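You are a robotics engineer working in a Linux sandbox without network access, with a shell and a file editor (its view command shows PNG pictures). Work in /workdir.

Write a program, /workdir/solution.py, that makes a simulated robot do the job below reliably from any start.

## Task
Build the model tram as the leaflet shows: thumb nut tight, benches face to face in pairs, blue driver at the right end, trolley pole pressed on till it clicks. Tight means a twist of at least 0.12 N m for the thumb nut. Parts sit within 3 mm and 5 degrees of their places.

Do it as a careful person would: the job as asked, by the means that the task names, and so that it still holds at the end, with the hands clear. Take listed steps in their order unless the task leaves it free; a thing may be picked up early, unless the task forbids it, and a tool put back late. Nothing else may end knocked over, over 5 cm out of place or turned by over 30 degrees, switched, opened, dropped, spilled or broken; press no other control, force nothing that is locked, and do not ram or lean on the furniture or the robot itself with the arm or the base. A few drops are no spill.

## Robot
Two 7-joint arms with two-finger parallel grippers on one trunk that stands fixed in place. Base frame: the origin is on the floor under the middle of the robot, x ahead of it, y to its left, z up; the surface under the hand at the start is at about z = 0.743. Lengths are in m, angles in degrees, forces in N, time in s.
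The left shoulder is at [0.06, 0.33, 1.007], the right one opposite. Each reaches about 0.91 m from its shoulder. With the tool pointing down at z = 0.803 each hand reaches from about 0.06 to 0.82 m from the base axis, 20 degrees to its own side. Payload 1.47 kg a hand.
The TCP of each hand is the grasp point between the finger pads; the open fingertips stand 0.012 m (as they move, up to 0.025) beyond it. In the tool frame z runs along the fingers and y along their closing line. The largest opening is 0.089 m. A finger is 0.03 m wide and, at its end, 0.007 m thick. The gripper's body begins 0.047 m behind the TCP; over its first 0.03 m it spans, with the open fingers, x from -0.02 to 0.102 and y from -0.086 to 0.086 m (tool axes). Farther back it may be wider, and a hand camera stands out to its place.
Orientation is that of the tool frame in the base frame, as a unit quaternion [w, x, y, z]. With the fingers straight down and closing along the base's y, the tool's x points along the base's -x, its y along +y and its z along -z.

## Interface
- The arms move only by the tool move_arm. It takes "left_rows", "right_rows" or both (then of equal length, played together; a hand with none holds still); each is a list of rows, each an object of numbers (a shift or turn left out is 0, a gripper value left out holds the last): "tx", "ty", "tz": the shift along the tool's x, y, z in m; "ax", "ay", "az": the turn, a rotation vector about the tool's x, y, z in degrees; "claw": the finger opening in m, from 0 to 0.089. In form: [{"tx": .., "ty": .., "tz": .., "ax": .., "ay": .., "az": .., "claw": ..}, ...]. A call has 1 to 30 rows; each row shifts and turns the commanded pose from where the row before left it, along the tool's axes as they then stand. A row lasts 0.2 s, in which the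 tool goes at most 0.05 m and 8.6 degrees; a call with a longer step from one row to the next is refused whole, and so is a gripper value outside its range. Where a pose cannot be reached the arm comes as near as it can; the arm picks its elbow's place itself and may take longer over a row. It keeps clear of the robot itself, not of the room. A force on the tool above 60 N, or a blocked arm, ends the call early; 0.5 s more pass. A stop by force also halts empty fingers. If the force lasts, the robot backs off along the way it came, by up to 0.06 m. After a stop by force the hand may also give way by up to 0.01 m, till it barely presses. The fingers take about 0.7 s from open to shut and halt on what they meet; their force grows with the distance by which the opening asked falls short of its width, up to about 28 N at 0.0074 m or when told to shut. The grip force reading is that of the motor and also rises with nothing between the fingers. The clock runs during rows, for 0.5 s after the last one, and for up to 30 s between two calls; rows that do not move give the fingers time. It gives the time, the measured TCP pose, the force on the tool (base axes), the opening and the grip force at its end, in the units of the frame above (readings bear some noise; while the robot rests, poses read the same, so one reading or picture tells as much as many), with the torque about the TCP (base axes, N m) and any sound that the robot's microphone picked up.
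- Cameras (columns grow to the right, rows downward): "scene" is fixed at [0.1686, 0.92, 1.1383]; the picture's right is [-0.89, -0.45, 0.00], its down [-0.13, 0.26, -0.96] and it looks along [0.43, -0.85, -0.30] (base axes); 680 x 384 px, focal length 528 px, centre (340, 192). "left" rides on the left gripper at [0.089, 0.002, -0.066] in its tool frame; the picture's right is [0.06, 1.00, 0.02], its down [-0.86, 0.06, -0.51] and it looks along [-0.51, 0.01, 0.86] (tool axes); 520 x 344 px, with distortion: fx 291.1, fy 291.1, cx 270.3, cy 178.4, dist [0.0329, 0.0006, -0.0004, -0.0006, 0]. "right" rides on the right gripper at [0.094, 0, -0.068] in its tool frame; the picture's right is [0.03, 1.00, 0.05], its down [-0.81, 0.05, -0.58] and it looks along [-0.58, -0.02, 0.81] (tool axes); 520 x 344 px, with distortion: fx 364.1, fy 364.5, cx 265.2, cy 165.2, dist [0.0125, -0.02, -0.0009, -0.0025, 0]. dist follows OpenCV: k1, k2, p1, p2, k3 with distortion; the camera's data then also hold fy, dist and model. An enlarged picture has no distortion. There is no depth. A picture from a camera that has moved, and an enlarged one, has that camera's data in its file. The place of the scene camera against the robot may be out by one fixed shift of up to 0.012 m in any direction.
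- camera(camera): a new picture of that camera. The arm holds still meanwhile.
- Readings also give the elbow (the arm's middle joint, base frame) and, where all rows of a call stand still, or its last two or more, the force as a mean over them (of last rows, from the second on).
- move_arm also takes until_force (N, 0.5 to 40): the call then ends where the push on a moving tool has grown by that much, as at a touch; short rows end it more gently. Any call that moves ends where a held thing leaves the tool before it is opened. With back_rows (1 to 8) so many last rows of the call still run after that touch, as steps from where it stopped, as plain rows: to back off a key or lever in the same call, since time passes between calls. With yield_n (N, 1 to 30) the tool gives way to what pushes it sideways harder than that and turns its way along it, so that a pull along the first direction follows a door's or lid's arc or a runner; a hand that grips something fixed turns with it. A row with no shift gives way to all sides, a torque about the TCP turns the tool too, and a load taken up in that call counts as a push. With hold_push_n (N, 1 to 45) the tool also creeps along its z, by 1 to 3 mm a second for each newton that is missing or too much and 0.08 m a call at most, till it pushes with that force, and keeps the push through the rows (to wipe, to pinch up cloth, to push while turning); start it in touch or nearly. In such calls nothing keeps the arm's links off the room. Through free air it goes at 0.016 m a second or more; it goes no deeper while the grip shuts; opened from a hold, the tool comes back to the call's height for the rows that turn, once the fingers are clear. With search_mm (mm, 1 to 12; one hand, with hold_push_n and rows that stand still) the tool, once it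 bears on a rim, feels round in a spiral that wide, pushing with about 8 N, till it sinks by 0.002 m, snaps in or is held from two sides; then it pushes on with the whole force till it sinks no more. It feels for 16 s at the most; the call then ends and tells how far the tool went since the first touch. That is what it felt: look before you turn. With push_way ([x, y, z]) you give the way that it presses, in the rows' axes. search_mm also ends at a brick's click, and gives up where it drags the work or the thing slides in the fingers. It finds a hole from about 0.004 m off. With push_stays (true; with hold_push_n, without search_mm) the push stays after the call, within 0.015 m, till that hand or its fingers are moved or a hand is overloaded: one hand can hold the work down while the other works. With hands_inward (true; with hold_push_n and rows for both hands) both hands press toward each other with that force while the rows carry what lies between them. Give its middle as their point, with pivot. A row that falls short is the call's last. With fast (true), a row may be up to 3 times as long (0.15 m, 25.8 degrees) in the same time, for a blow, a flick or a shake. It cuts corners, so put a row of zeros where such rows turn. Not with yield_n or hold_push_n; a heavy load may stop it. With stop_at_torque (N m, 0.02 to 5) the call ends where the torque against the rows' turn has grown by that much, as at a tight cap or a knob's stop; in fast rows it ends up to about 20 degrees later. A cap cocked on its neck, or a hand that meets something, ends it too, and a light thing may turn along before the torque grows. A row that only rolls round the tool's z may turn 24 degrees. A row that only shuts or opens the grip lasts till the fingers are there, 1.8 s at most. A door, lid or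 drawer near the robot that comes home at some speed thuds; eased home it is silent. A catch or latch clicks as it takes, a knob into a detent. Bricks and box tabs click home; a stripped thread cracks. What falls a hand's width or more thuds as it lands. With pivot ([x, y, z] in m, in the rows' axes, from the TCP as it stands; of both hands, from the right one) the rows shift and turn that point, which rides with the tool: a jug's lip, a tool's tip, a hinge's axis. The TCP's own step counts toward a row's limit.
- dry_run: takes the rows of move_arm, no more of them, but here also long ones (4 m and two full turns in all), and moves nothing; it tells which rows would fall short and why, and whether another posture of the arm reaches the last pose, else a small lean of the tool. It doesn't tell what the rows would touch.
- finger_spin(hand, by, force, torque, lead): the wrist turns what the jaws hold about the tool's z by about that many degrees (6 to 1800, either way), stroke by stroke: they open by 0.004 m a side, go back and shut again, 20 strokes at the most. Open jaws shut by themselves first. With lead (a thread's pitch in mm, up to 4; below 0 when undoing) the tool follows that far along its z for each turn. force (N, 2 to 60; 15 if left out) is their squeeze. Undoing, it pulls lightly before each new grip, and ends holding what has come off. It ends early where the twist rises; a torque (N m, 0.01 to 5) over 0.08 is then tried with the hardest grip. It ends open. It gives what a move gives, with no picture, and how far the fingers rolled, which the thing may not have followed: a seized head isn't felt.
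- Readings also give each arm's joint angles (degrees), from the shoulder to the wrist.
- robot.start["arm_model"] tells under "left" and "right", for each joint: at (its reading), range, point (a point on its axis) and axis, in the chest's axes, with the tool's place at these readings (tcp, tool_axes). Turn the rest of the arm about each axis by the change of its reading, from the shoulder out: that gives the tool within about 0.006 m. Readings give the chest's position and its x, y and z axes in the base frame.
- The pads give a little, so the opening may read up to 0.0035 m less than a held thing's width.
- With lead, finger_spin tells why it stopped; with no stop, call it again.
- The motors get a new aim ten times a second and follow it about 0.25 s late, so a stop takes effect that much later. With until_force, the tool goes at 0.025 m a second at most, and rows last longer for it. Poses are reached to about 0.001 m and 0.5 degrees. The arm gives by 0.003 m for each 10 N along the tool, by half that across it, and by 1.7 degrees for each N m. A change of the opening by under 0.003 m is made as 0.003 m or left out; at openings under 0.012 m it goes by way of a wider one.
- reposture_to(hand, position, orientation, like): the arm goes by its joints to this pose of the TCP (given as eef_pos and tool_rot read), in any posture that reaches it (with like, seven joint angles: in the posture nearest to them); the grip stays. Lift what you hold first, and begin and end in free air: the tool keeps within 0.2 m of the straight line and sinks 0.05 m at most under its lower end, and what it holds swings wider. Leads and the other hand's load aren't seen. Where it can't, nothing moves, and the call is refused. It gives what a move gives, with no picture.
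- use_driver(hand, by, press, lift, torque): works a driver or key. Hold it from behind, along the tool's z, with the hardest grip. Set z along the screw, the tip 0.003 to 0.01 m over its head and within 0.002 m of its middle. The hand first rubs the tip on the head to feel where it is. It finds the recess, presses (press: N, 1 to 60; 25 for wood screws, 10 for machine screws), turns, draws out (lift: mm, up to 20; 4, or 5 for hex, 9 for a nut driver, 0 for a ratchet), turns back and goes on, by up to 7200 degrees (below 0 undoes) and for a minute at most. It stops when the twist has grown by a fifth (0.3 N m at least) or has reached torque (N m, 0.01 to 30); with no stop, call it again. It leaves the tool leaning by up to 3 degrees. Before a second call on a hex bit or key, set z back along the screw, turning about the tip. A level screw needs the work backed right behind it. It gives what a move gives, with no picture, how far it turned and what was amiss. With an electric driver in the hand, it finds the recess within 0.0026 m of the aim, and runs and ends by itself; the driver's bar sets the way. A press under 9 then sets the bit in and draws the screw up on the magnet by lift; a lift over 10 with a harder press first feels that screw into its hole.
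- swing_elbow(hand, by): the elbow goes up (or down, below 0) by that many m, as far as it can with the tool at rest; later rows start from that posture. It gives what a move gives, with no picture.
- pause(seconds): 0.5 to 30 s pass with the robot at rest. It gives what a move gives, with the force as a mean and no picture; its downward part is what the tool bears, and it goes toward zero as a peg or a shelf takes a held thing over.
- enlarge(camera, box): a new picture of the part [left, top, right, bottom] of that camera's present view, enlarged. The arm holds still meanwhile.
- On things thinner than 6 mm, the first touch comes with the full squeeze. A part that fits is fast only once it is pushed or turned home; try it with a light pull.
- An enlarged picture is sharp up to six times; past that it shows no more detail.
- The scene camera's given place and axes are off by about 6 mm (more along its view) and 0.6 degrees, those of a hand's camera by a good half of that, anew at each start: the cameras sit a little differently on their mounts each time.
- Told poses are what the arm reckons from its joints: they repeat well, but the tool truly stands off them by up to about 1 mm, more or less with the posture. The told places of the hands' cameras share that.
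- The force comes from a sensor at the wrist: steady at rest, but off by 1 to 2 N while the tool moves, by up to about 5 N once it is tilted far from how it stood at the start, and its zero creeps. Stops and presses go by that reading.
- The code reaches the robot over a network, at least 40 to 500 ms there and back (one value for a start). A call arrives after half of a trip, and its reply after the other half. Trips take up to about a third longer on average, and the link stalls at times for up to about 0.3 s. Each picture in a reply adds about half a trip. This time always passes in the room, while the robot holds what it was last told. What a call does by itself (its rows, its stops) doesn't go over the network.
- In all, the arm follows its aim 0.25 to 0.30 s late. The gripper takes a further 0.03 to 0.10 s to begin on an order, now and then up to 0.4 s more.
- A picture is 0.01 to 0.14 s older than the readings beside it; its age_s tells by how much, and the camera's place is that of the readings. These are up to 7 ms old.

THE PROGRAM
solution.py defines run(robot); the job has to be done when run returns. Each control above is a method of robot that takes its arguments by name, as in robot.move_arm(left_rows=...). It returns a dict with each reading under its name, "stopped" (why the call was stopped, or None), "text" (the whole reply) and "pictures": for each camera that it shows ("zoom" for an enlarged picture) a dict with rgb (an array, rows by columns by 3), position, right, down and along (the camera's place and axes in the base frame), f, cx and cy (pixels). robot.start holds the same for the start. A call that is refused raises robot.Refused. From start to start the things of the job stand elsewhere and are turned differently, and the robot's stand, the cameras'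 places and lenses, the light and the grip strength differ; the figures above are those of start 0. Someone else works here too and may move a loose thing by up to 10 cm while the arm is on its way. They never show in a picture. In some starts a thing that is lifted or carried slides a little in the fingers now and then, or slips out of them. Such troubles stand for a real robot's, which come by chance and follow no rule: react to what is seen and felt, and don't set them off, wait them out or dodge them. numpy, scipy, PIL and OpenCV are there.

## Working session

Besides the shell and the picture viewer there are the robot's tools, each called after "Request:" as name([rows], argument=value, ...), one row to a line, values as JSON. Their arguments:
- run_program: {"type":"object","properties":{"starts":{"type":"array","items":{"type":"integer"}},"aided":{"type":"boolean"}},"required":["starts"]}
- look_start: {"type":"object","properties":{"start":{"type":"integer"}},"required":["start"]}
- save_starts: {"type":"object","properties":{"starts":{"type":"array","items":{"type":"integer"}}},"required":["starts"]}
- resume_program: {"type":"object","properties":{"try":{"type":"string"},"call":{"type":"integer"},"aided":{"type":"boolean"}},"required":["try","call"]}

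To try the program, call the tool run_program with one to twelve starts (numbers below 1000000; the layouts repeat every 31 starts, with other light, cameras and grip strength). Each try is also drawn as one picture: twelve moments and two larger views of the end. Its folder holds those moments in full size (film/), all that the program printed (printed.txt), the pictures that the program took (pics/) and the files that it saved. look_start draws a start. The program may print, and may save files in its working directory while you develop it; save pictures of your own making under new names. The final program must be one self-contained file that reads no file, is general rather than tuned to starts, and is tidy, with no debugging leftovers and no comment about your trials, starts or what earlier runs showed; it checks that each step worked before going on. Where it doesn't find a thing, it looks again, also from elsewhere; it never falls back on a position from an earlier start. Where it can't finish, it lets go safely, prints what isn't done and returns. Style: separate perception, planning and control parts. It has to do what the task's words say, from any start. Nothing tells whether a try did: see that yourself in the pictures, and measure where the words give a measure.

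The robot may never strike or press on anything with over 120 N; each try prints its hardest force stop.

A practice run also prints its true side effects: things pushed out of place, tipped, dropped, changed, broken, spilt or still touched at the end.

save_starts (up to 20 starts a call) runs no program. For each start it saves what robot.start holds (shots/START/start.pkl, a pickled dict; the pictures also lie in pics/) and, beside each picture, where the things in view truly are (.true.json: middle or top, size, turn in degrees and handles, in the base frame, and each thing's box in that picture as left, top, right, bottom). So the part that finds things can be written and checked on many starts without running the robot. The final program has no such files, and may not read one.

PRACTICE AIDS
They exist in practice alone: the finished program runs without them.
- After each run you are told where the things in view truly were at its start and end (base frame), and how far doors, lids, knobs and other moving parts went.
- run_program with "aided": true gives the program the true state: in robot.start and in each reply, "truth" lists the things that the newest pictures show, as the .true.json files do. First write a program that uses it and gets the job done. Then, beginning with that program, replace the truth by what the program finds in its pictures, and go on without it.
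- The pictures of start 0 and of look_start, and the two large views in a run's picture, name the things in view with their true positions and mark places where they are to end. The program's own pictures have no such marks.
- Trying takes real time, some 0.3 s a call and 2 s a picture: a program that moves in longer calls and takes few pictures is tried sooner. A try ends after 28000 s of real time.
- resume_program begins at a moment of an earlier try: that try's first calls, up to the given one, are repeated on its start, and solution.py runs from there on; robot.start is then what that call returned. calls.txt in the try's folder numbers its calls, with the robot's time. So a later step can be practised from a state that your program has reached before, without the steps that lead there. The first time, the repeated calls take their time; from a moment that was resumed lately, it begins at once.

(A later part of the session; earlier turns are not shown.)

Request:
run_program(starts=[222,223,224,225,226,227,228,229,230,231,232,233], aided=false)

```text
start 222: the program ran to its end; ended at 1893 s after 1080 calls; force stops 0; side effects: none; picture: runs/078_start222/film.png
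truly, at the start (base frame, m): cobbled plinth middle [0.622, 0.175, 0.766], turned 16.0 degrees; wheelset middle [0.563, -0.242, 0.745], turned -34.0 degrees; wheelset middle [0.368, 0.369, 0.745], turned 51.0 degrees; tram truck middle [0.614, 0.349, 0.747], turned 143.0 degrees; tram floor middle [0.435, 0.317, 0.738], turned -102.0 degrees; tram bench middle [0.505, 0.048, 0.748], turned 38.0 degrees; tram bench middle [0.469, -0.072, 0.748], turned -99.0 degrees; tram bench middle [0.406, -0.106, 0.748], turned 158.0 degrees; tram bench middle [0.8, -0.073, 0.748], turned -26.0 degrees; driver figure middle [0.486, -0.124, 0.753], turned 92.0 degrees; passenger figure middle [0.681, -0.251, 0.753], turned 93.0 degrees; tram side middle [0.556, 0.509, 0.766], turned -97.0 degrees; tram side middle [0.6, 0.504, 0.766], turned 83.0 degrees; tram cab middle [0.616, -0.031, 0.762], turned 88.0 degrees; tram cab middle [0.459, -0.264, 0.762], turned 111.0 degrees; tram roof middle [0.583, 0.663, 0.749], turned 6.0 degrees
truly, at the end (base frame, m): cobbled plinth middle [0.519, 0.057, 0.766], turned 74.0 degrees; tram truck middle [0.518, 0.057, 0.771], turned -106.0 degrees; tram floor middle [0.518, 0.057, 0.782], turned -106.0 degrees; tram bench middle [0.525, 0.08, 0.795], turned 74.0 degrees; tram bench middle [0.533, 0.109, 0.795], turned -106.0 degrees; driver figure middle [0.539, 0.128, 0.8], turned 153.0 degrees; tram side middle [0.539, 0.051, 0.809], turned 74.0 degrees; tram side middle [0.498, 0.063, 0.809], turned -106.0 degrees; tram cab middle [0.493, -0.034, 0.809], turned -106.0 degrees; tram cab middle [0.545, 0.149, 0.809], turned 74.0 degrees; tram roof middle [0.519, 0.058, 0.846], turned 74.0 degrees; destination box middle [0.545, 0.148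, 0.847], turned -106.0 degrees; destination box middle [0.493, -0.033, 0.847], turned -106.0 degrees; trolley pole middle [0.511, 0.033, 0.878], turned 72.0 degrees; wall holder middle [0.577, 0.507, 0.738], turned -97.0 degrees; wheel rest middle [0.412, 0.551, 0.738], turned -106.0 degrees
Setback: the nut lies a little differently
The tram is built.

start 223: the program ran to its end; ended at 1444 s after 955 calls; force stops 0; side effects: none; picture: runs/078_start223/film.png
truly, at the start (base frame, m): cobbled plinth middle [0.671, 0.017, 0.779], turned 129.0 degrees; wheelset middle [0.553, -0.327, 0.758], turned 141.0 degrees; wheelset middle [0.466, -0.238, 0.758], turned -96.0 degrees; tram truck middle [0.486, 0.225, 0.76], turned -45.0 degrees; tram floor middle [0.453, 0.041, 0.751], turned -96.0 degrees; tram bench middle [0.551, -0.418, 0.761], turned 98.0 degrees; tram bench middle [0.613, 0.443, 0.761], turned 123.0 degrees; tram bench middle [0.521, -0.279, 0.761], turned -100.0 degrees; tram bench middle [0.441, -0.186, 0.761], turned -87.0 degrees; driver figure middle [0.686, -0.25, 0.766], turned -170.0 degrees; passenger figure middle [0.403, -0.264, 0.766], turned 9.0 degrees; tram side middle [0.599, 0.271, 0.779], turned -89.0 degrees; tram side middle [0.643, 0.272, 0.779], turned 91.0 degrees; tram cab middle [0.562, -0.208, 0.775], turned -32.0 degrees; tram cab middle [0.5, -0.368, 0.775], turned -26.0 degrees; tram roof middle [0.734, 0.31, 0.762], turned -91.0 degrees
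truly, at the end (base frame, m): cobbled plinth middle [0.578, -0.002, 0.779], turned 82.0 degrees; tram truck middle [0.579, -0.002, 0.784], turned 82.0 degrees; tram floor middle [0.579, -0.002, 0.795], turned -98.0 degrees; tram bench middle [0.575, -0.025, 0.808], turned -98.0 degrees; tram bench middle [0.571, -0.055, 0.808], turned 82.0 degrees; tram bench middle [0.586, 0.051, 0.808], turned -98.0 degrees; tram bench middle [0.582, 0.021, 0.808], turned 82.0 degrees; driver figure middle [0.59, 0.071, 0.813], turned -88.0 degrees; passenger figure middle [0.568, -0.075, 0.813], turned -89.0 degrees; tram side middle [0.6, -0.005, 0.822], turned 82.0 degrees; tram side middle [0.558, 0.001, 0.822], turned -98.0 degrees; tram cab middle [0.592, 0.092, 0.822], turned 82.0 degrees; tram cab middle [0.565, -0.096, 0.822], turned -98.0 degrees; tram roof middle [0.579, -0.001, 0.859], turned -98.0 degrees; destination box middle [0.593, 0.092, 0.86], turned 82.0 degrees; destination box middle [0.566, -0.095, 0.86], turned 82.0 degrees
The tram is built.

start 224: the program ran to its end; ended at 1823 s after 970 calls; force stops 0; side effects: none; picture: runs/078_start224/film.png
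truly, at the start (base frame, m): cobbled plinth middle [0.623, -0.021, 0.78], turned -79.0 degrees; wheelset middle [0.61, -0.36, 0.759], turned 125.0 degrees; wheelset middle [0.425, -0.471, 0.759], turned -81.0 degrees; tram truck middle [0.483, 0.136, 0.761], turned -18.0 degrees; tram floor middle [0.462, -0.069, 0.752], turned 80.0 degrees; tram bench middle [0.442, 0.234, 0.763], turned 89.0 degrees; tram bench middle [0.601, -0.266, 0.763], turned -142.0 degrees; tram bench middle [0.48, -0.342, 0.763], turned 11.0 degrees; tram bench middle [0.445, 0.514, 0.763], turned -92.0 degrees; driver figure middle [0.663, -0.269, 0.768], turned -105.0 degrees; passenger figure middle [0.539, -0.187, 0.768], turned -116.0 degrees; tram side middle [0.52, 0.321, 0.78], turned -72.0 degrees; tram side middle [0.562, 0.334, 0.78], turned 108.0 degrees; tram cab middle [0.439, -0.374, 0.776], turned -61.0 degrees; tram cab middle [0.571, -0.525, 0.776], turned -117.0 degrees; tram roof middle [0.772, 0.347, 0.764], turned 81.0 degrees
truly, at the end (base frame, m): cobbled plinth middle [0.622, -0.025, 0.78], turned -79.0 degrees; tram truck middle [0.622, -0.025, 0.785], turned -79.0 degrees; tram floor middle [0.623, -0.025, 0.796], turned 101.0 degrees; tram bench middle [0.627, -0.048, 0.81], turned -79.0 degrees; tram bench middle [0.613, 0.028, 0.81], turned -80.0 degrees; tram bench middle [0.633, -0.078, 0.81], turned 101.0 degrees; tram bench middle [0.619, -0.002, 0.81], turned 100.0 degrees; driver figure middle [0.636, -0.097, 0.815], turned 178.0 degrees; passenger figure middle [0.61, 0.047, 0.815], turned 152.0 degrees; tram side middle [0.602, -0.029, 0.823], turned -80.0 degrees; tram side middle [0.644, -0.022, 0.823], turned 101.0 degrees; tram cab middle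 [0.64, -0.119, 0.823], turned -80.0 degrees; tram cab middle [0.605, 0.069, 0.823], turned 100.0 degrees; tram roof middle [0.622, -0.024, 0.861], turned -80.0 degrees; destination box middle [0.605, 0.069, 0.862], turned 101.0 degrees; destination box middle [0.639, -0.117, 0.862], turned 100.0 degrees
The tram is built.

start 225: the program ran to its end; ended at 1727 s after 1104 calls; force stops 0; side effects: none; picture: runs/078_start225/film.png
truly, at the start (base frame, m): cobbled plinth middle [0.59, -0.205, 0.763], turned 158.0 degrees; wheelset middle [0.396, 0.449, 0.742], turned -43.0 degrees; wheelset middle [0.597, -0.314, 0.742], turned -90.0 degrees; tram truck middle [0.731, 0.101, 0.744], turned 148.0 degrees; tram floor middle [0.389, -0.026, 0.735], turned 87.0 degrees; tram bench middle [0.392, -0.346, 0.745], turned 85.0 degrees; tram bench middle [0.347, -0.272, 0.745], turned -10.0 degrees; tram bench middle [0.566, 0.406, 0.745], turned 13.0 degrees; tram bench middle [0.321, -0.437, 0.745], turned -2.0 degrees; driver figure middle [0.389, -0.235, 0.751], turned -39.0 degrees; passenger figure middle [0.494, -0.303, 0.751], turned 163.0 degrees; tram side middle [0.509, 0.247, 0.763], turned -86.0 degrees; tram side middle [0.553, 0.249, 0.763], turned 94.0 degrees; tram cab middle [0.694, -0.044, 0.759], turned 103.0 degrees; tram cab middle [0.427, -0.485, 0.759], turned -60.0 degrees; tram roof middle [0.73, 0.246, 0.746], turned -27.0 degrees
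truly, at the end (base frame, m): cobbled plinth middle [0.559, -0.035, 0.763], turned 78.0 degrees; wheelset middle [0.563, -0.003, 0.759], turned -101.0 degrees; wheelset middle [0.553, -0.067, 0.759], turned -101.0 degrees; tram truck middle [0.559, -0.035, 0.768], turned -101.0 degrees; tram floor middle [0.559, -0.035, 0.779], turned -101.0 degrees; tram bench middle [0.563, -0.012, 0.792], turned 79.0 degrees; tram bench middle [0.548, -0.088, 0.792], turned 79.0 degrees; tram bench middle [0.554, -0.058, 0.792], turned -101.0 degrees; tram bench middle [0.569, 0.017, 0.792], turned -101.0 degrees; driver figure middle [0.573, 0.037, 0.797], turned 30.0 degrees; passenger figure middle [0.544, -0.107, 0.797], turned 63.0 degrees; tram side middle [0.579, -0.039, 0.806], turned 79.0 degrees; tram side middle [0.538, -0.031, 0.806], turned -101.0 degrees; tram cab middle [0.54, -0.129, 0.806], turned -101.0 degrees; tram cab middle [0.578, 0.058, 0.806], turned 79.0 degrees; tram roof middle [0.559, -0.036, 0.843], turned 79.0 degrees
Setback: the pole slipped out of the fingers
Setback: the trolley pole points aside
The tram is built.

start 226: the program ran to its end; ended at 2057 s after 1166 calls; force stops 0; side effects: none; picture: runs/078_start226/film.png
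truly, at the start (base frame, m): cobbled plinth middle [0.675, 0.028, 0.774], turned -67.0 degrees; wheelset middle [0.626, 0.481, 0.753], turned 134.0 degrees; wheelset middle [0.698, -0.14, 0.753], turned 84.0 degrees; tram truck middle [0.473, 0.267, 0.755], turned 110.0 degrees; tram floor middle [0.477, 0.033, 0.746], turned -96.0 degrees; tram bench middle [0.516, -0.109, 0.757], turned -1.0 degrees; tram bench middle [0.547, 0.053, 0.757], turned 84.0 degrees; tram bench middle [0.817, 0.109, 0.757], turned 151.0 degrees; tram bench middle [0.598, -0.323, 0.757], turned -51.0 degrees; driver figure middle [0.501, -0.264, 0.762], turned 16.0 degrees; passenger figure middle [0.616, -0.232, 0.762], turned -21.0 degrees; tram side middle [0.56, 0.347, 0.774], turned -96.0 degrees; tram side middle [0.603, 0.342, 0.774], turned 84.0 degrees; tram cab middle [0.84, -0.212, 0.77], turned 178.0 degrees; tram cab middle [0.572, -0.093, 0.77], turned 137.0 degrees; tram roof middle [0.784, 0.46, 0.758], turned 146.0 degrees
truly, at the end (base frame, m): cobbled plinth middle [0.597, 0.104, 0.774], turned -99.0 degrees; wheelset middle [0.602, 0.136, 0.77], turned -99.0 degrees; wheelset middle [0.59, 0.073, 0.77], turned -99.0 degrees; tram truck middle [0.597, 0.104, 0.779], turned -100.0 degrees; tram floor middle [0.597, 0.104, 0.79], turned 80.0 degrees; tram bench middle [0.601, 0.127, 0.804], turned 80.0 degrees; tram bench middle [0.607, 0.156, 0.804], turned -100.0 degrees; tram bench middle [0.589, 0.051, 0.804], turned 80.0 degrees; tram bench middle [0.593, 0.081, 0.804], turned -100.0 degrees; driver figure middle [0.585, 0.031, 0.809], turned -88.0 degrees; tram side middle [0.577, 0.107, 0.817], turned -100.0 degrees; tram side middle [0.618, 0.1, 0.817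], turned 80.0 degrees; tram cab middle [0.614, 0.197, 0.817], turned 80.0 degrees; tram cab middle [0.581, 0.01, 0.817], turned -100.0 degrees; tram roof middle [0.598, 0.104, 0.855], turned -100.0 degrees; destination box middle [0.614, 0.197, 0.856], turned 80.0 degrees
Setback: the nut slipped out of the fingers
Setback: the cab slipped out of the fingers
The tram is built.

start 227: the program ran to its end; ended at 2116 s after 1276 calls; force stops 0; side effects: none; picture: runs/078_start227/film.png
truly, at the start (base frame, m): cobbled plinth middle [0.666, 0.202, 0.762], turned 152.0 degrees; wheelset middle [0.4, 0.547, 0.741], turned -131.0 degrees; wheelset middle [0.449, 0.426, 0.741], turned -53.0 degrees; tram truck middle [0.525, 0.414, 0.743], turned 92.0 degrees; tram floor middle [0.462, 0.149, 0.734], turned -90.0 degrees; tram bench middle [0.557, -0.045, 0.745], turned -112.0 degrees; tram bench middle [0.583, -0.218, 0.745], turned 21.0 degrees; tram bench middle [0.498, -0.099, 0.745], turned 50.0 degrees; tram bench middle [0.689, -0.068, 0.745], turned -143.0 degrees; driver figure middle [0.537, -0.188, 0.75], turned 57.0 degrees; passenger figure middle [0.474, -0.166, 0.75], turned -28.0 degrees; tram side middle [0.586, 0.482, 0.762], turned -82.0 degrees; tram side middle [0.63, 0.488, 0.762], turned 98.0 degrees; tram cab middle [0.634, -0.171, 0.758], turned 127.0 degrees; tram cab middle [0.664, -0.013, 0.758], turned 75.0 degrees; tram roof middle [0.717, 0.478, 0.746], turned 93.0 degrees
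truly, at the end (base frame, m): cobbled plinth middle [0.606, 0.178, 0.762], turned 92.0 degrees; wheelset middle [0.605, 0.146, 0.758], turned -89.0 degrees; tram truck middle [0.606, 0.178, 0.767], turned -89.0 degrees; tram floor middle [0.606, 0.178, 0.778], turned -89.0 degrees; tram bench middle [0.606, 0.124, 0.792], turned 91.0 degrees; tram bench middle [0.605, 0.202, 0.792], turned 91.0 degrees; tram bench middle [0.606, 0.154, 0.792], turned -89.0 degrees; tram bench middle [0.604, 0.231, 0.792], turned -89.0 degrees; passenger figure middle [0.607, 0.104, 0.797], turned -123.0 degrees; tram side middle [0.584, 0.177, 0.805], turned -89.0 degrees; tram side middle [0.626, 0.178, 0.805], turned 91.0 degrees; tram cab middle [0.608, 0.083, 0.805], turned -89.0 degrees; tram cab middle [0.603, 0.273, 0.805], turned 91.0 degrees; tram roof middle [0.605, 0.179, 0.843], turned 91.0 degrees; destination box middle [0.608, 0.085, 0.844], turned -89.0 degrees; destination box middle [0.603, 0.273, 0.844], turned 92.0 degrees
Setback: the truck is not where it was
Setback: the side slipped out of the fingers
Setback: the box slipped out of the fingers
The tram is built.

start 228: the program ran to its end; ended at 5002 s after 3062 calls; force stops 0; side effects: none; picture: runs/078_start228/film.png
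truly, at the start (base frame, m): cobbled plinth middle [0.661, -0.146, 0.768], turned 98.0 degrees; wheelset middle [0.365, -0.242, 0.747], turned -113.0 degrees; wheelset middle [0.521, -0.374, 0.747], turned 23.0 degrees; tram truck middle [0.53, -0.07, 0.749], turned 114.0 degrees; tram floor middle [0.435, -0.044, 0.74], turned -94.0 degrees; tram bench middle [0.595, 0.1, 0.75], turned 85.0 degrees; tram bench middle [0.835, -0.314, 0.75], turned -3.0 degrees; tram bench middle [0.514, 0.399, 0.75], turned 129.0 degrees; tram bench middle [0.433, -0.268, 0.75], turned -36.0 degrees; driver figure middle [0.499, -0.528, 0.756], turned -61.0 degrees; passenger figure middle [0.421, -0.196, 0.756], turned 29.0 degrees; tram side middle [0.525, 0.206, 0.768], turned -94.0 degrees; tram side middle [0.569, 0.203, 0.768], turned 86.0 degrees; tram cab middle [0.532, -0.435, 0.764], turned 134.0 degrees; tram cab middle [0.484, -0.287, 0.764], turned -47.0 degrees; tram roof middle [0.679, 0.12, 0.751], turned -102.0 degrees
truly, at the end (base frame, m): cobbled plinth middle [0.497, -0.064, 0.768], turned 97.0 degrees; tram truck middle [0.498, -0.063, 0.773], turned -83.0 degrees; tram floor middle [0.498, -0.063, 0.784], turned -83.0 degrees; tram bench middle [0.504, -0.116, 0.797], turned 97.0 degrees; tram bench middle [0.492, -0.016, 0.796], turned -83.0 degrees; tram bench middle [0.495, -0.04, 0.797], turned 97.0 degrees; driver figure middle [0.489, 0.01, 0.803], turned 35.0 degrees; tram side middle [0.519, -0.06, 0.811], turned 97.0 degrees; tram side middle [0.477, -0.065, 0.811], turned -83.0 degrees; tram cab middle [0.509, -0.158, 0.811], turned -83.0 degrees; tram cab middle [0.486, 0.032, 0.811], turned 97.0 degrees; tram roof middle [0.498, -0.064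, 0.848], turned 97.0 degrees; destination box middle [0.487, 0.03, 0.849], turned 97.0 degrees; destination box middle [0.51, -0.157, 0.849], turned -84.0 degrees; trolley pole middle [0.502, -0.09, 0.881], turned 98.0 degrees; pole rest middle [0.658, -0.409, 0.743], turned -120.0 degrees
Setback: the nut lies a little differently
Setback: the bench slipped out of the fingers
Setback: the far side slid too far in the fingers
Setback: the pole is not where it was
Setback: the fingers did not close on the pole
Setback: the fingers did not close on the pole
Setback: the fingers did not close on the pole
Setback: the fingers did not close on the pole
Setback: the fingers did not close on the pole
Setback: the fingers did not close on the pole
Setback: the fingers did not close on the pole
Setback: the fingers did not close on the pole
Setback: the fingers did not close on the pole
Setback: the fingers did not close on the pole
Setback: the fingers did not close on the pole
Setback: the fingers did not close on the pole
Setback: the pole slipped out of the fingers
Setback: the fingers did not close on the pole
Setback: the fingers did not close on the pole
Setback: the fingers did not close on the pole
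Setback: the fingers did not close on the pole
Setback: the fingers did not close on the pole
Setback: the fingers did not close on the pole
Setback: the trolley pole points aside
The tram is built.

start 229: the program ran to its end; ended at 1845 s after 1043 calls; force stops 0; side effects: none; picture: runs/078_start229/film.png
truly, at the start (base frame, m): cobbled plinth middle [0.686, 0.079, 0.769], turned 46.0 degrees; wheelset middle [0.65, 0.568, 0.748], turned -168.0 degrees; wheelset middle [0.533, -0.181, 0.748], turned -125.0 degrees; tram truck middle [0.635, 0.294, 0.75], turned 6.0 degrees; tram floor middle [0.493, 0.127, 0.741], turned -93.0 degrees; tram bench middle [0.48, -0.243, 0.751], turned -39.0 degrees; tram bench middle [0.571, -0.157, 0.751], turned -58.0 degrees; tram bench middle [0.624, -0.405, 0.751], turned 17.0 degrees; tram bench middle [0.6, -0.114, 0.751], turned 142.0 degrees; driver figure middle [0.565, -0.336, 0.757], turned 21.0 degrees; passenger figure middle [0.538, -0.415, 0.757], turned -22.0 degrees; tram side middle [0.571, 0.433, 0.769], turned -93.0 degrees; tram side middle [0.615, 0.431, 0.769], turned 87.0 degrees; tram cab middle [0.512, -0.109, 0.765], turned -85.0 degrees; tram cab middle [0.518, -0.307, 0.765], turned 1.0 degrees; tram roof middle [0.798, 0.39, 0.752], turned 2.0 degrees
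truly, at the end (base frame, m): cobbled plinth middle [0.619, 0.081, 0.769], turned 76.0 degrees; wheelset middle [0.612, 0.05, 0.765], turned -104.0 degrees; wheelset middle [0.628, 0.112, 0.765], turned 76.0 degrees; tram truck middle [0.619, 0.082, 0.774], turned 76.0 degrees; tram floor middle [0.619, 0.082, 0.785], turned -104.0 degrees; tram bench middle [0.625, 0.105, 0.798], turned 76.0 degrees; tram bench middle [0.614, 0.059, 0.798], turned -104.0 degrees; tram bench middle [0.633, 0.134, 0.798], turned -104.0 degrees; tram bench middle [0.607, 0.03, 0.798], turned 76.0 degrees; driver figure middle [0.637, 0.153, 0.804], turned -33.0 degrees; passenger figure middle [0.601, 0.011, 0.804], turned -143.0 degrees; tram side middle [0.64, 0.077, 0.812], turned 76.0 degrees; tram side middle [0.599, 0.087, 0.812], turned -104.0 degrees; tram cab middle [0.643, 0.174, 0.812], turned 76.0 degrees; tram cab middle [0.596, -0.011, 0.812], turned -104.0 degrees; tram roof middle [0.619, 0.081, 0.849], turned 76.0 degrees
Setback: the fingers did not close on the nut
The tram is built.

start 230: the program ran to its end; ended at 1784 s after 976 calls; force stops 0; side effects: none; picture: runs/078_start230/film.png
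truly, at the start (base frame, m): cobbled plinth middle [0.598, -0.014, 0.766], turned -25.0 degrees; wheelset middle [0.505, -0.311, 0.745], turned 159.0 degrees; wheelset middle [0.534, 0.503, 0.745], turned -13.0 degrees; tram truck middle [0.406, 0.209, 0.747], turned -121.0 degrees; tram floor middle [0.378, 0.011, 0.738], turned -86.0 degrees; tram bench middle [0.38, -0.194, 0.748], turned -175.0 degrees; tram bench middle [0.386, -0.272, 0.748], turned -24.0 degrees; tram bench middle [0.518, 0.384, 0.748], turned -106.0 degrees; tram bench middle [0.491, -0.439, 0.748], turned -101.0 degrees; driver figure middle [0.538, -0.159, 0.754], turned -49.0 degrees; passenger figure middle [0.399, -0.393, 0.754], turned 158.0 degrees; tram side middle [0.497, 0.245, 0.766], turned -97.0 degrees; tram side middle [0.54, 0.24, 0.766], turned 83.0 degrees; tram cab middle [0.533, -0.233, 0.762], turned 174.0 degrees; tram cab middle [0.679, -0.213, 0.762], turned 150.0 degrees; tram roof middle [0.67, 0.223, 0.749], turned 55.0 degrees
truly, at the end (base frame, m): cobbled plinth middle [0.559, -0.04, 0.766], turned -101.0 degrees; tram truck middle [0.56, -0.04, 0.771], turned 79.0 degrees; tram floor middle [0.56, -0.04, 0.782], turned -101.0 degrees; tram bench middle [0.55, -0.093, 0.795], turned 79.0 degrees; tram bench middle [0.565, -0.017, 0.795], turned 79.0 degrees; tram bench middle [0.571, 0.013, 0.795], turned -101.0 degrees; tram bench middle [0.555, -0.063, 0.795], turned -101.0 degrees; driver figure middle [0.546, -0.112, 0.801], turned 119.0 degrees; tram side middle [0.54, -0.036, 0.809], turned -101.0 degrees; tram side middle [0.581, -0.044, 0.809], turned 79.0 degrees; tram cab middle [0.579, 0.053, 0.809], turned 79.0 degrees; tram cab middle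 [0.542, -0.133, 0.809], turned -101.0 degrees; tram roof middle [0.561, -0.04, 0.846], turned -101.0 degrees; destination box middle [0.579, 0.053, 0.847], turned 79.0 degrees; destination box middle [0.542, -0.132, 0.847], turned 79.0 degrees; thumb nut middle [0.559, -0.04, 0.792], turned 110.0 degrees
The tram is built.

start 231: the program ran to its end; ended at 1681 s after 1022 calls; force stops 0; side effects: none; picture: runs/078_start231/film.png
truly, at the start (base frame, m): cobbled plinth middle [0.531, 0.093, 0.774], turned 88.0 degrees; wheelset middle [0.41, 0.218, 0.753], turned -79.0 degrees; wheelset middle [0.342, 0.412, 0.753], turned -174.0 degrees; tram truck middle [0.38, 0.302, 0.755], turned -146.0 degrees; tram floor middle [0.42, 0.061, 0.746], turned 89.0 degrees; tram bench middle [0.5, -0.227, 0.756], turned 110.0 degrees; tram bench middle [0.713, 0.054, 0.756], turned 179.0 degrees; tram bench middle [0.463, -0.303, 0.756], turned -162.0 degrees; tram bench middle [0.418, -0.315, 0.756], turned 54.0 degrees; driver figure middle [0.497, -0.154, 0.761], turned -89.0 degrees; passenger figure middle [0.469, -0.086, 0.761], turned 36.0 degrees; tram side middle [0.473, 0.369, 0.774], turned -88.0 degrees; tram side middle [0.517, 0.37, 0.774], turned 92.0 degrees; tram cab middle [0.782, -0.221, 0.77], turned -149.0 degrees; tram cab middle [0.738, -0.08, 0.77], turned 31.0 degrees; tram roof middle [0.79, 0.441, 0.757], turned -131.0 degrees
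truly, at the end (base frame, m): cobbled plinth middle [0.54, 0.091, 0.774], turned 88.0 degrees; wheelset middle [0.54, 0.059, 0.77], turned -92.0 degrees; tram truck middle [0.54, 0.091, 0.779], turned -93.0 degrees; tram floor middle [0.54, 0.091, 0.79], turned -92.0 degrees; tram bench middle [0.539, 0.067, 0.803], turned -92.0 degrees; tram bench middle [0.542, 0.145, 0.803], turned -92.0 degrees; tram bench middle [0.537, 0.037, 0.803], turned 88.0 degrees; tram bench middle [0.541, 0.114, 0.803], turned 88.0 degrees; driver figure middle [0.543, 0.164, 0.808], turned -11.0 degrees; passenger figure middle [0.537, 0.017, 0.808], turned -86.0 degrees; tram side middle [0.561, 0.09, 0.817], turned 88.0 degrees; tram side middle [0.518, 0.092, 0.817], turned -92.0 degrees; tram cab middle [0.536, -0.005, 0.817], turned -92.0 degrees; tram cab middle [0.544, 0.186, 0.817], turned 88.0 degrees; tram roof middle [0.54, 0.09, 0.854], turned -92.0 degrees; destination box middle [0.536, -0.003, 0.855], turned -92.0 degrees
The tram is built.

start 232: the program ran to its end; ended at 1614 s after 1035 calls; force stops 0; side effects: none; picture: runs/078_start232/film.png
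truly, at the start (base frame, m): cobbled plinth middle [0.602, -0.201, 0.769], turned -9.0 degrees; wheelset middle [0.682, -0.041, 0.748], turned 48.0 degrees; wheelset middle [0.536, 0.336, 0.748], turned 77.0 degrees; tram truck middle [0.426, 0.157, 0.75], turned -106.0 degrees; tram floor middle [0.41, -0.061, 0.741], turned 64.0 degrees; tram bench middle [0.735, -0.451, 0.751], turned 133.0 degrees; tram bench middle [0.398, -0.353, 0.751], turned -161.0 degrees; tram bench middle [0.373, -0.386, 0.751], turned 5.0 degrees; tram bench middle [0.543, -0.511, 0.751], turned -62.0 degrees; driver figure middle [0.459, -0.299, 0.757], turned -18.0 degrees; passenger figure middle [0.435, -0.22, 0.757], turned -144.0 degrees; tram side middle [0.579, 0.215, 0.769], turned -114.0 degrees; tram side middle [0.619, 0.197, 0.769], turned 66.0 degrees; tram cab middle [0.566, -0.331, 0.765], turned 140.0 degrees; tram cab middle [0.649, -0.526, 0.765], turned 106.0 degrees; tram roof middle [0.818, 0.117, 0.752], turned -19.0 degrees
truly, at the end (base frame, m): cobbled plinth middle [0.556, -0.043, 0.769], turned -100.0 degrees; wheelset middle [0.551, -0.075, 0.765], turned 81.0 degrees; wheelset middle [0.56, -0.012, 0.765], turned -99.0 degrees; tram truck middle [0.555, -0.043, 0.774], turned 81.0 degrees; tram floor middle [0.555, -0.043, 0.785], turned -99.0 degrees; tram bench middle [0.563, 0.01, 0.798], turned -100.0 degrees; tram bench middle [0.559, -0.02, 0.798], turned 81.0 degrees; driver figure middle [0.543, -0.116, 0.804], turned -129.0 degrees; passenger figure middle [0.567, 0.029, 0.804], turned -95.0 degrees; tram side middle [0.534, -0.04, 0.812], turned -99.0 degrees; tram side middle [0.576, -0.047, 0.812], turned 81.0 degrees; tram cab middle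 [0.571, 0.051, 0.812], turned 81.0 degrees; tram cab middle [0.54, -0.137, 0.812], turned -99.0 degrees; tram roof middle [0.555, -0.043, 0.849], turned 81.0 degrees; destination box middle [0.57, 0.05, 0.85], turned 81.0 degrees; destination box middle [0.539, -0.136, 0.85], turned 81.0 degrees
Setback: the roof is not where it was
Setback: the left arm has no way to its goal
The tram is built.

start 233: the program ran to its end; ended at 1677 s after 984 calls; force stops 0; side effects: none; picture: runs/078_start233/film.png
truly, at the start (base frame, m): cobbled plinth middle [0.647, 0.106, 0.775], turned 125.0 degrees; wheelset middle [0.399, 0.023, 0.754], turned 42.0 degrees; wheelset middle [0.373, 0.13, 0.754], turned 108.0 degrees; tram truck middle [0.385, 0.311, 0.756], turned -68.0 degrees; tram floor middle [0.474, 0.02, 0.747], turned 100.0 degrees; tram bench middle [0.544, -0.119, 0.757], turned -163.0 degrees; tram bench middle [0.513, -0.243, 0.757], turned -120.0 degrees; tram bench middle [0.496, -0.294, 0.757], turned 40.0 degrees; tram bench middle [0.49, -0.399, 0.757], turned -116.0 degrees; driver figure middle [0.386, -0.222, 0.763], turned -72.0 degrees; passenger figure middle [0.467, -0.209, 0.763], turned 178.0 degrees; tram side middle [0.538, 0.4, 0.775], turned -87.0 degrees; tram side middle [0.582, 0.402, 0.775], turned 93.0 degrees; tram cab middle [0.395, -0.075, 0.771], turned -7.0 degrees; tram cab middle [0.716, -0.123, 0.771], turned 17.0 degrees; tram roof middle [0.765, 0.503, 0.758], turned -72.0 degrees
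truly, at the end (base frame, m): cobbled plinth middle [0.607, 0.02, 0.775], turned 93.0 degrees; tram truck middle [0.607, 0.02, 0.78], turned -87.0 degrees; tram floor middle [0.606, 0.02, 0.791], turned -87.0 degrees; tram bench middle [0.608, -0.004, 0.804], turned -87.0 degrees; tram bench middle [0.605, 0.044, 0.804], turned 93.0 degrees; tram bench middle [0.604, 0.074, 0.804], turned -87.0 degrees; tram bench middle [0.609, -0.033, 0.804], turned 93.0 degrees; driver figure middle [0.602, 0.094, 0.809], turned 16.0 degrees; passenger figure middle [0.61, -0.053, 0.809], turned 102.0 degrees; tram side middle [0.628, 0.022, 0.818], turned 93.0 degrees; tram side middle [0.585, 0.02, 0.818], turned -87.0 degrees; tram cab middle [0.602, 0.115, 0.818], turned 93.0 degrees; tram cab middle [0.612, -0.075, 0.818], turned -87.0 degrees; tram roof middle [0.607, 0.02, 0.855], turned 93.0 degrees; destination box middle [0.602, 0.114, 0.856], turned 93.0 degrees; destination box middle [0.612, -0.074, 0.856], turned -87.0 degrees
Setback: the truck is not where it was
The tram is built.
```

```bash
cd /workdir && cmp solution.py /tmp/solution_078.py && echo same; ls runs | tail -15; ls runs/078_start228; ls runs/078_start228/film; python3 -c "
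from PIL import Image
im=Image.open('runs/078_start228/film.png'); print(im.size)"
```

```text
same
075_start214
076_start219
077_start218
078_start222
078_start223
078_start224
078_start225
078_start226
078_start227
078_start228
078_start229
078_start230
078_start231
078_start232
078_start233
calls.txt
film
film.png
pics
printed.txt
solution.py
00_0s.png
01_89s.png
02_230s.png
03_550s.png
04_838s.png
05_1274s.png
06_1746s.png
07_2261s.png
08_2787s.png
09_3433s.png
10_4218s.png
11_5002s.png
(1280, 1000)
```

```bash
cd /workdir && cat runs/078_start228/printed.txt; wc -l runs/078_start228/calls.txt; cat dev/sheet.py
```

```text
Setback: the nut lies a little differently
Setback: the bench slipped out of the fingers
Setback: the far side slid too far in the fingers
Setback: the pole is not where it was
Setback: the fingers did not close on the pole
Setback: the fingers did not close on the pole
Setback: the fingers did not close on the pole
Setback: the fingers did not close on the pole
Setback: the fingers did not close on the pole
Setback: the fingers did not close on the pole
Setback: the fingers did not close on the pole
Setback: the fingers did not close on the pole
Setback: the fingers did not close on the pole
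Setback: the fingers did not close on the pole
Setback: the fingers did not close on the pole
Setback: the fingers did not close on the pole
Setback: the pole slipped out of the fingers
Setback: the fingers did not close on the pole
Setback: the fingers did not close on the pole
Setback: the fingers did not close on the pole
Setback: the fingers did not close on the pole
Setback: the fingers did not close on the pole
Setback: the fingers did not close on the pole
Setback: the trolley pole points aside
The tram is built.
3062 runs/078_start228/calls.txt
import sys,glob,os,cv2,numpy as np
# usage: sheet.py RUN_startN lo hi [W]   (lo, hi and labels are call numbers)
run,lo,hi=sys.argv[1],int(sys.argv[2]),int(sys.argv[3]); W=int(sys.argv[4]) if len(sys.argv)>4 else 400; H=W*344//520; C=1600//W
fs=[f for _,f in sorted((int(os.path.basename(f).split('_')[0]),f) for f in glob.glob(f'/workdir/runs/{run}/pics/*zoom.png'))]
calls=[int(l.split()[0]) for l in open(f'/workdir/runs/{run}/calls.txt') if 'enlarge' in l]
ims=[]
for n,f in zip(calls[-len(fs):],fs):
    if not lo<=n<=hi: continue
    im=cv2.imread(f); s=min(W/im.shape[1],H/im.shape[0]); im=cv2.resize(im,None,fx=s,fy=s,interpolation=cv2.INTER_AREA)[:H,:W]
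    c=np.zeros((H,W,3),np.uint8); c[:im.shape[0],:im.shape[1]]=im; cv2.putText(c,str(n),(5,20),0,.7,(255,255,255),2); ims.append(c)
while len(ims)%C: ims.append(ims[0]*0)
cv2.imwrite('/workdir/dev/v/a.png',np.vstack([np.hstack(ims[i:i+C]) for i in range(0,len(ims),C)]))
```

```bash
cd /workdir && python3 -c "
import cv2,numpy as np
for k,rng in enumerate([range(222,226),range(226,230),range(230,234)]):
    ims=[]
    for s in rng:
        im=cv2.imread(f'runs/078_start{s}/film.png')[600:]
        cv2.putText(im,str(s),(5,390),0,.9,(0,0,255),2)
        ims.append(im)
    cv2.imwrite(f'dev/v/end{k}.png',np.vstack(ims))
"
```

```text
(no output)
```

View /workdir/dev/v/end1.png

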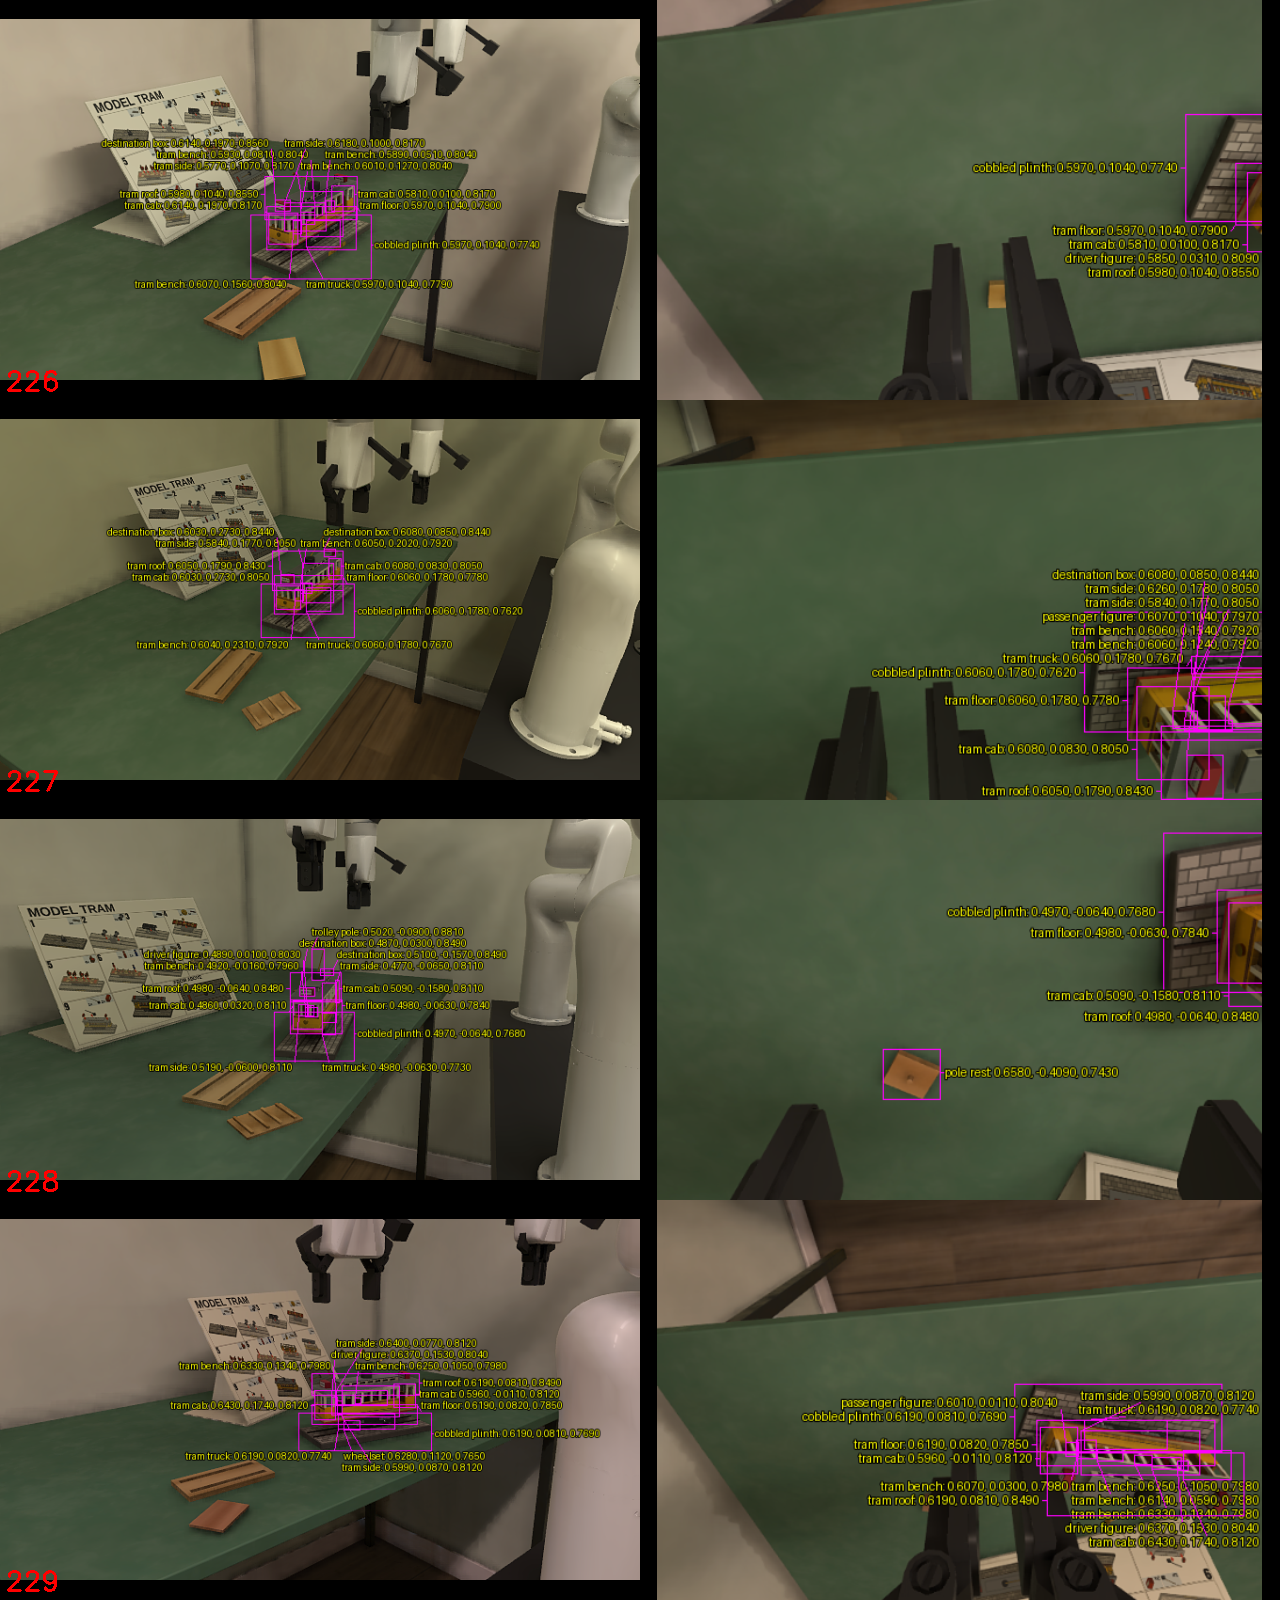

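```bash
cd /workdir && python3 -c "
import cv2,numpy as np,glob,os
rows=[]
for s in range(222,234):
    fs=[f for _,f in sorted((int(os.path.basename(f).split('_')[0]),f) for f in glob.glob(f'runs/078_start{s}/pics/*.png'))]
    print(s,len(fs),[os.path.basename(f) for f in fs[-4:]], cv2.imread(fs[-1]).shape, cv2.imread(sorted(glob.glob(f'runs/078_start{s}/film/*'))[-1]).shape)
"; grep -n "def " src/j_job.py
```

```text
222 217 ['1133_zoom.png', '1134_zoom.png', '1135_zoom.png', '1136_zoom.png'] (347, 520, 3) (400, 640, 3)
223 205 ['1005_zoom.png', '1006_zoom.png', '1007_zoom.png', '1008_zoom.png'] (347, 520, 3) (400, 640, 3)
224 205 ['1023_zoom.png', '1024_zoom.png', '1025_zoom.png', '1026_zoom.png'] (347, 520, 3) (400, 640, 3)
225 249 ['1159_zoom.png', '1160_zoom.png', '1161_zoom.png', '1162_zoom.png'] (347, 520, 3) (400, 640, 3)
226 248 ['1223_zoom.png', '1224_zoom.png', '1225_zoom.png', '1226_zoom.png'] (347, 520, 3) (400, 640, 3)
227 261 ['1333_zoom.png', '1334_zoom.png', '1335_zoom.png', '1336_zoom.png'] (347, 520, 3) (400, 640, 3)
228 678 ['3139_zoom.png', '3140_zoom.png', '3141_zoom.png', '3142_zoom.png'] (347, 520, 3) (400, 640, 3)
229 211 ['1100_zoom.png', '1101_zoom.png', '1102_zoom.png', '1103_zoom.png'] (347, 520, 3) (400, 640, 3)
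230 207 ['1029_zoom.png', '1030_zoom.png', '1031_zoom.png', '1032_zoom.png'] (347, 520, 3) (400, 640, 3)
231 212 ['1077_zoom.png', '1078_zoom.png', '1079_zoom.png', '1080_zoom.png'] (347, 520, 3) (400, 640, 3)
232 219 ['1087_zoom.png', '1088_zoom.png', '1089_zoom.png', '1090_zoom.png'] (347, 520, 3) (400, 640, 3)
233 210 ['1038_zoom.png', '1039_zoom.png', '1040_zoom.png', '1041_zoom.png'] (347, 520, 3) (400, 640, 3)
11:    def __init__(self, robot):
18:    def build(self):
23:    def assemble(self):
33:    def persist(self, step, tries=40):
51:    def recover(self, setbacks):
71:    def look_around(self):
76:    def find(self, kind):
88:    def set_up_plinth(self):
97:    def inspect(self):
105:    def advance(self, last):
113:    def work_on(self, seat):
127:    def failures(self, plan):
130:    def carry_out(self, plans, seat=None):
139:    def move(self, plan, seat):
152:    def carry(self, plan, seat):
161:    def finish(self):
178:def run(robot):
```

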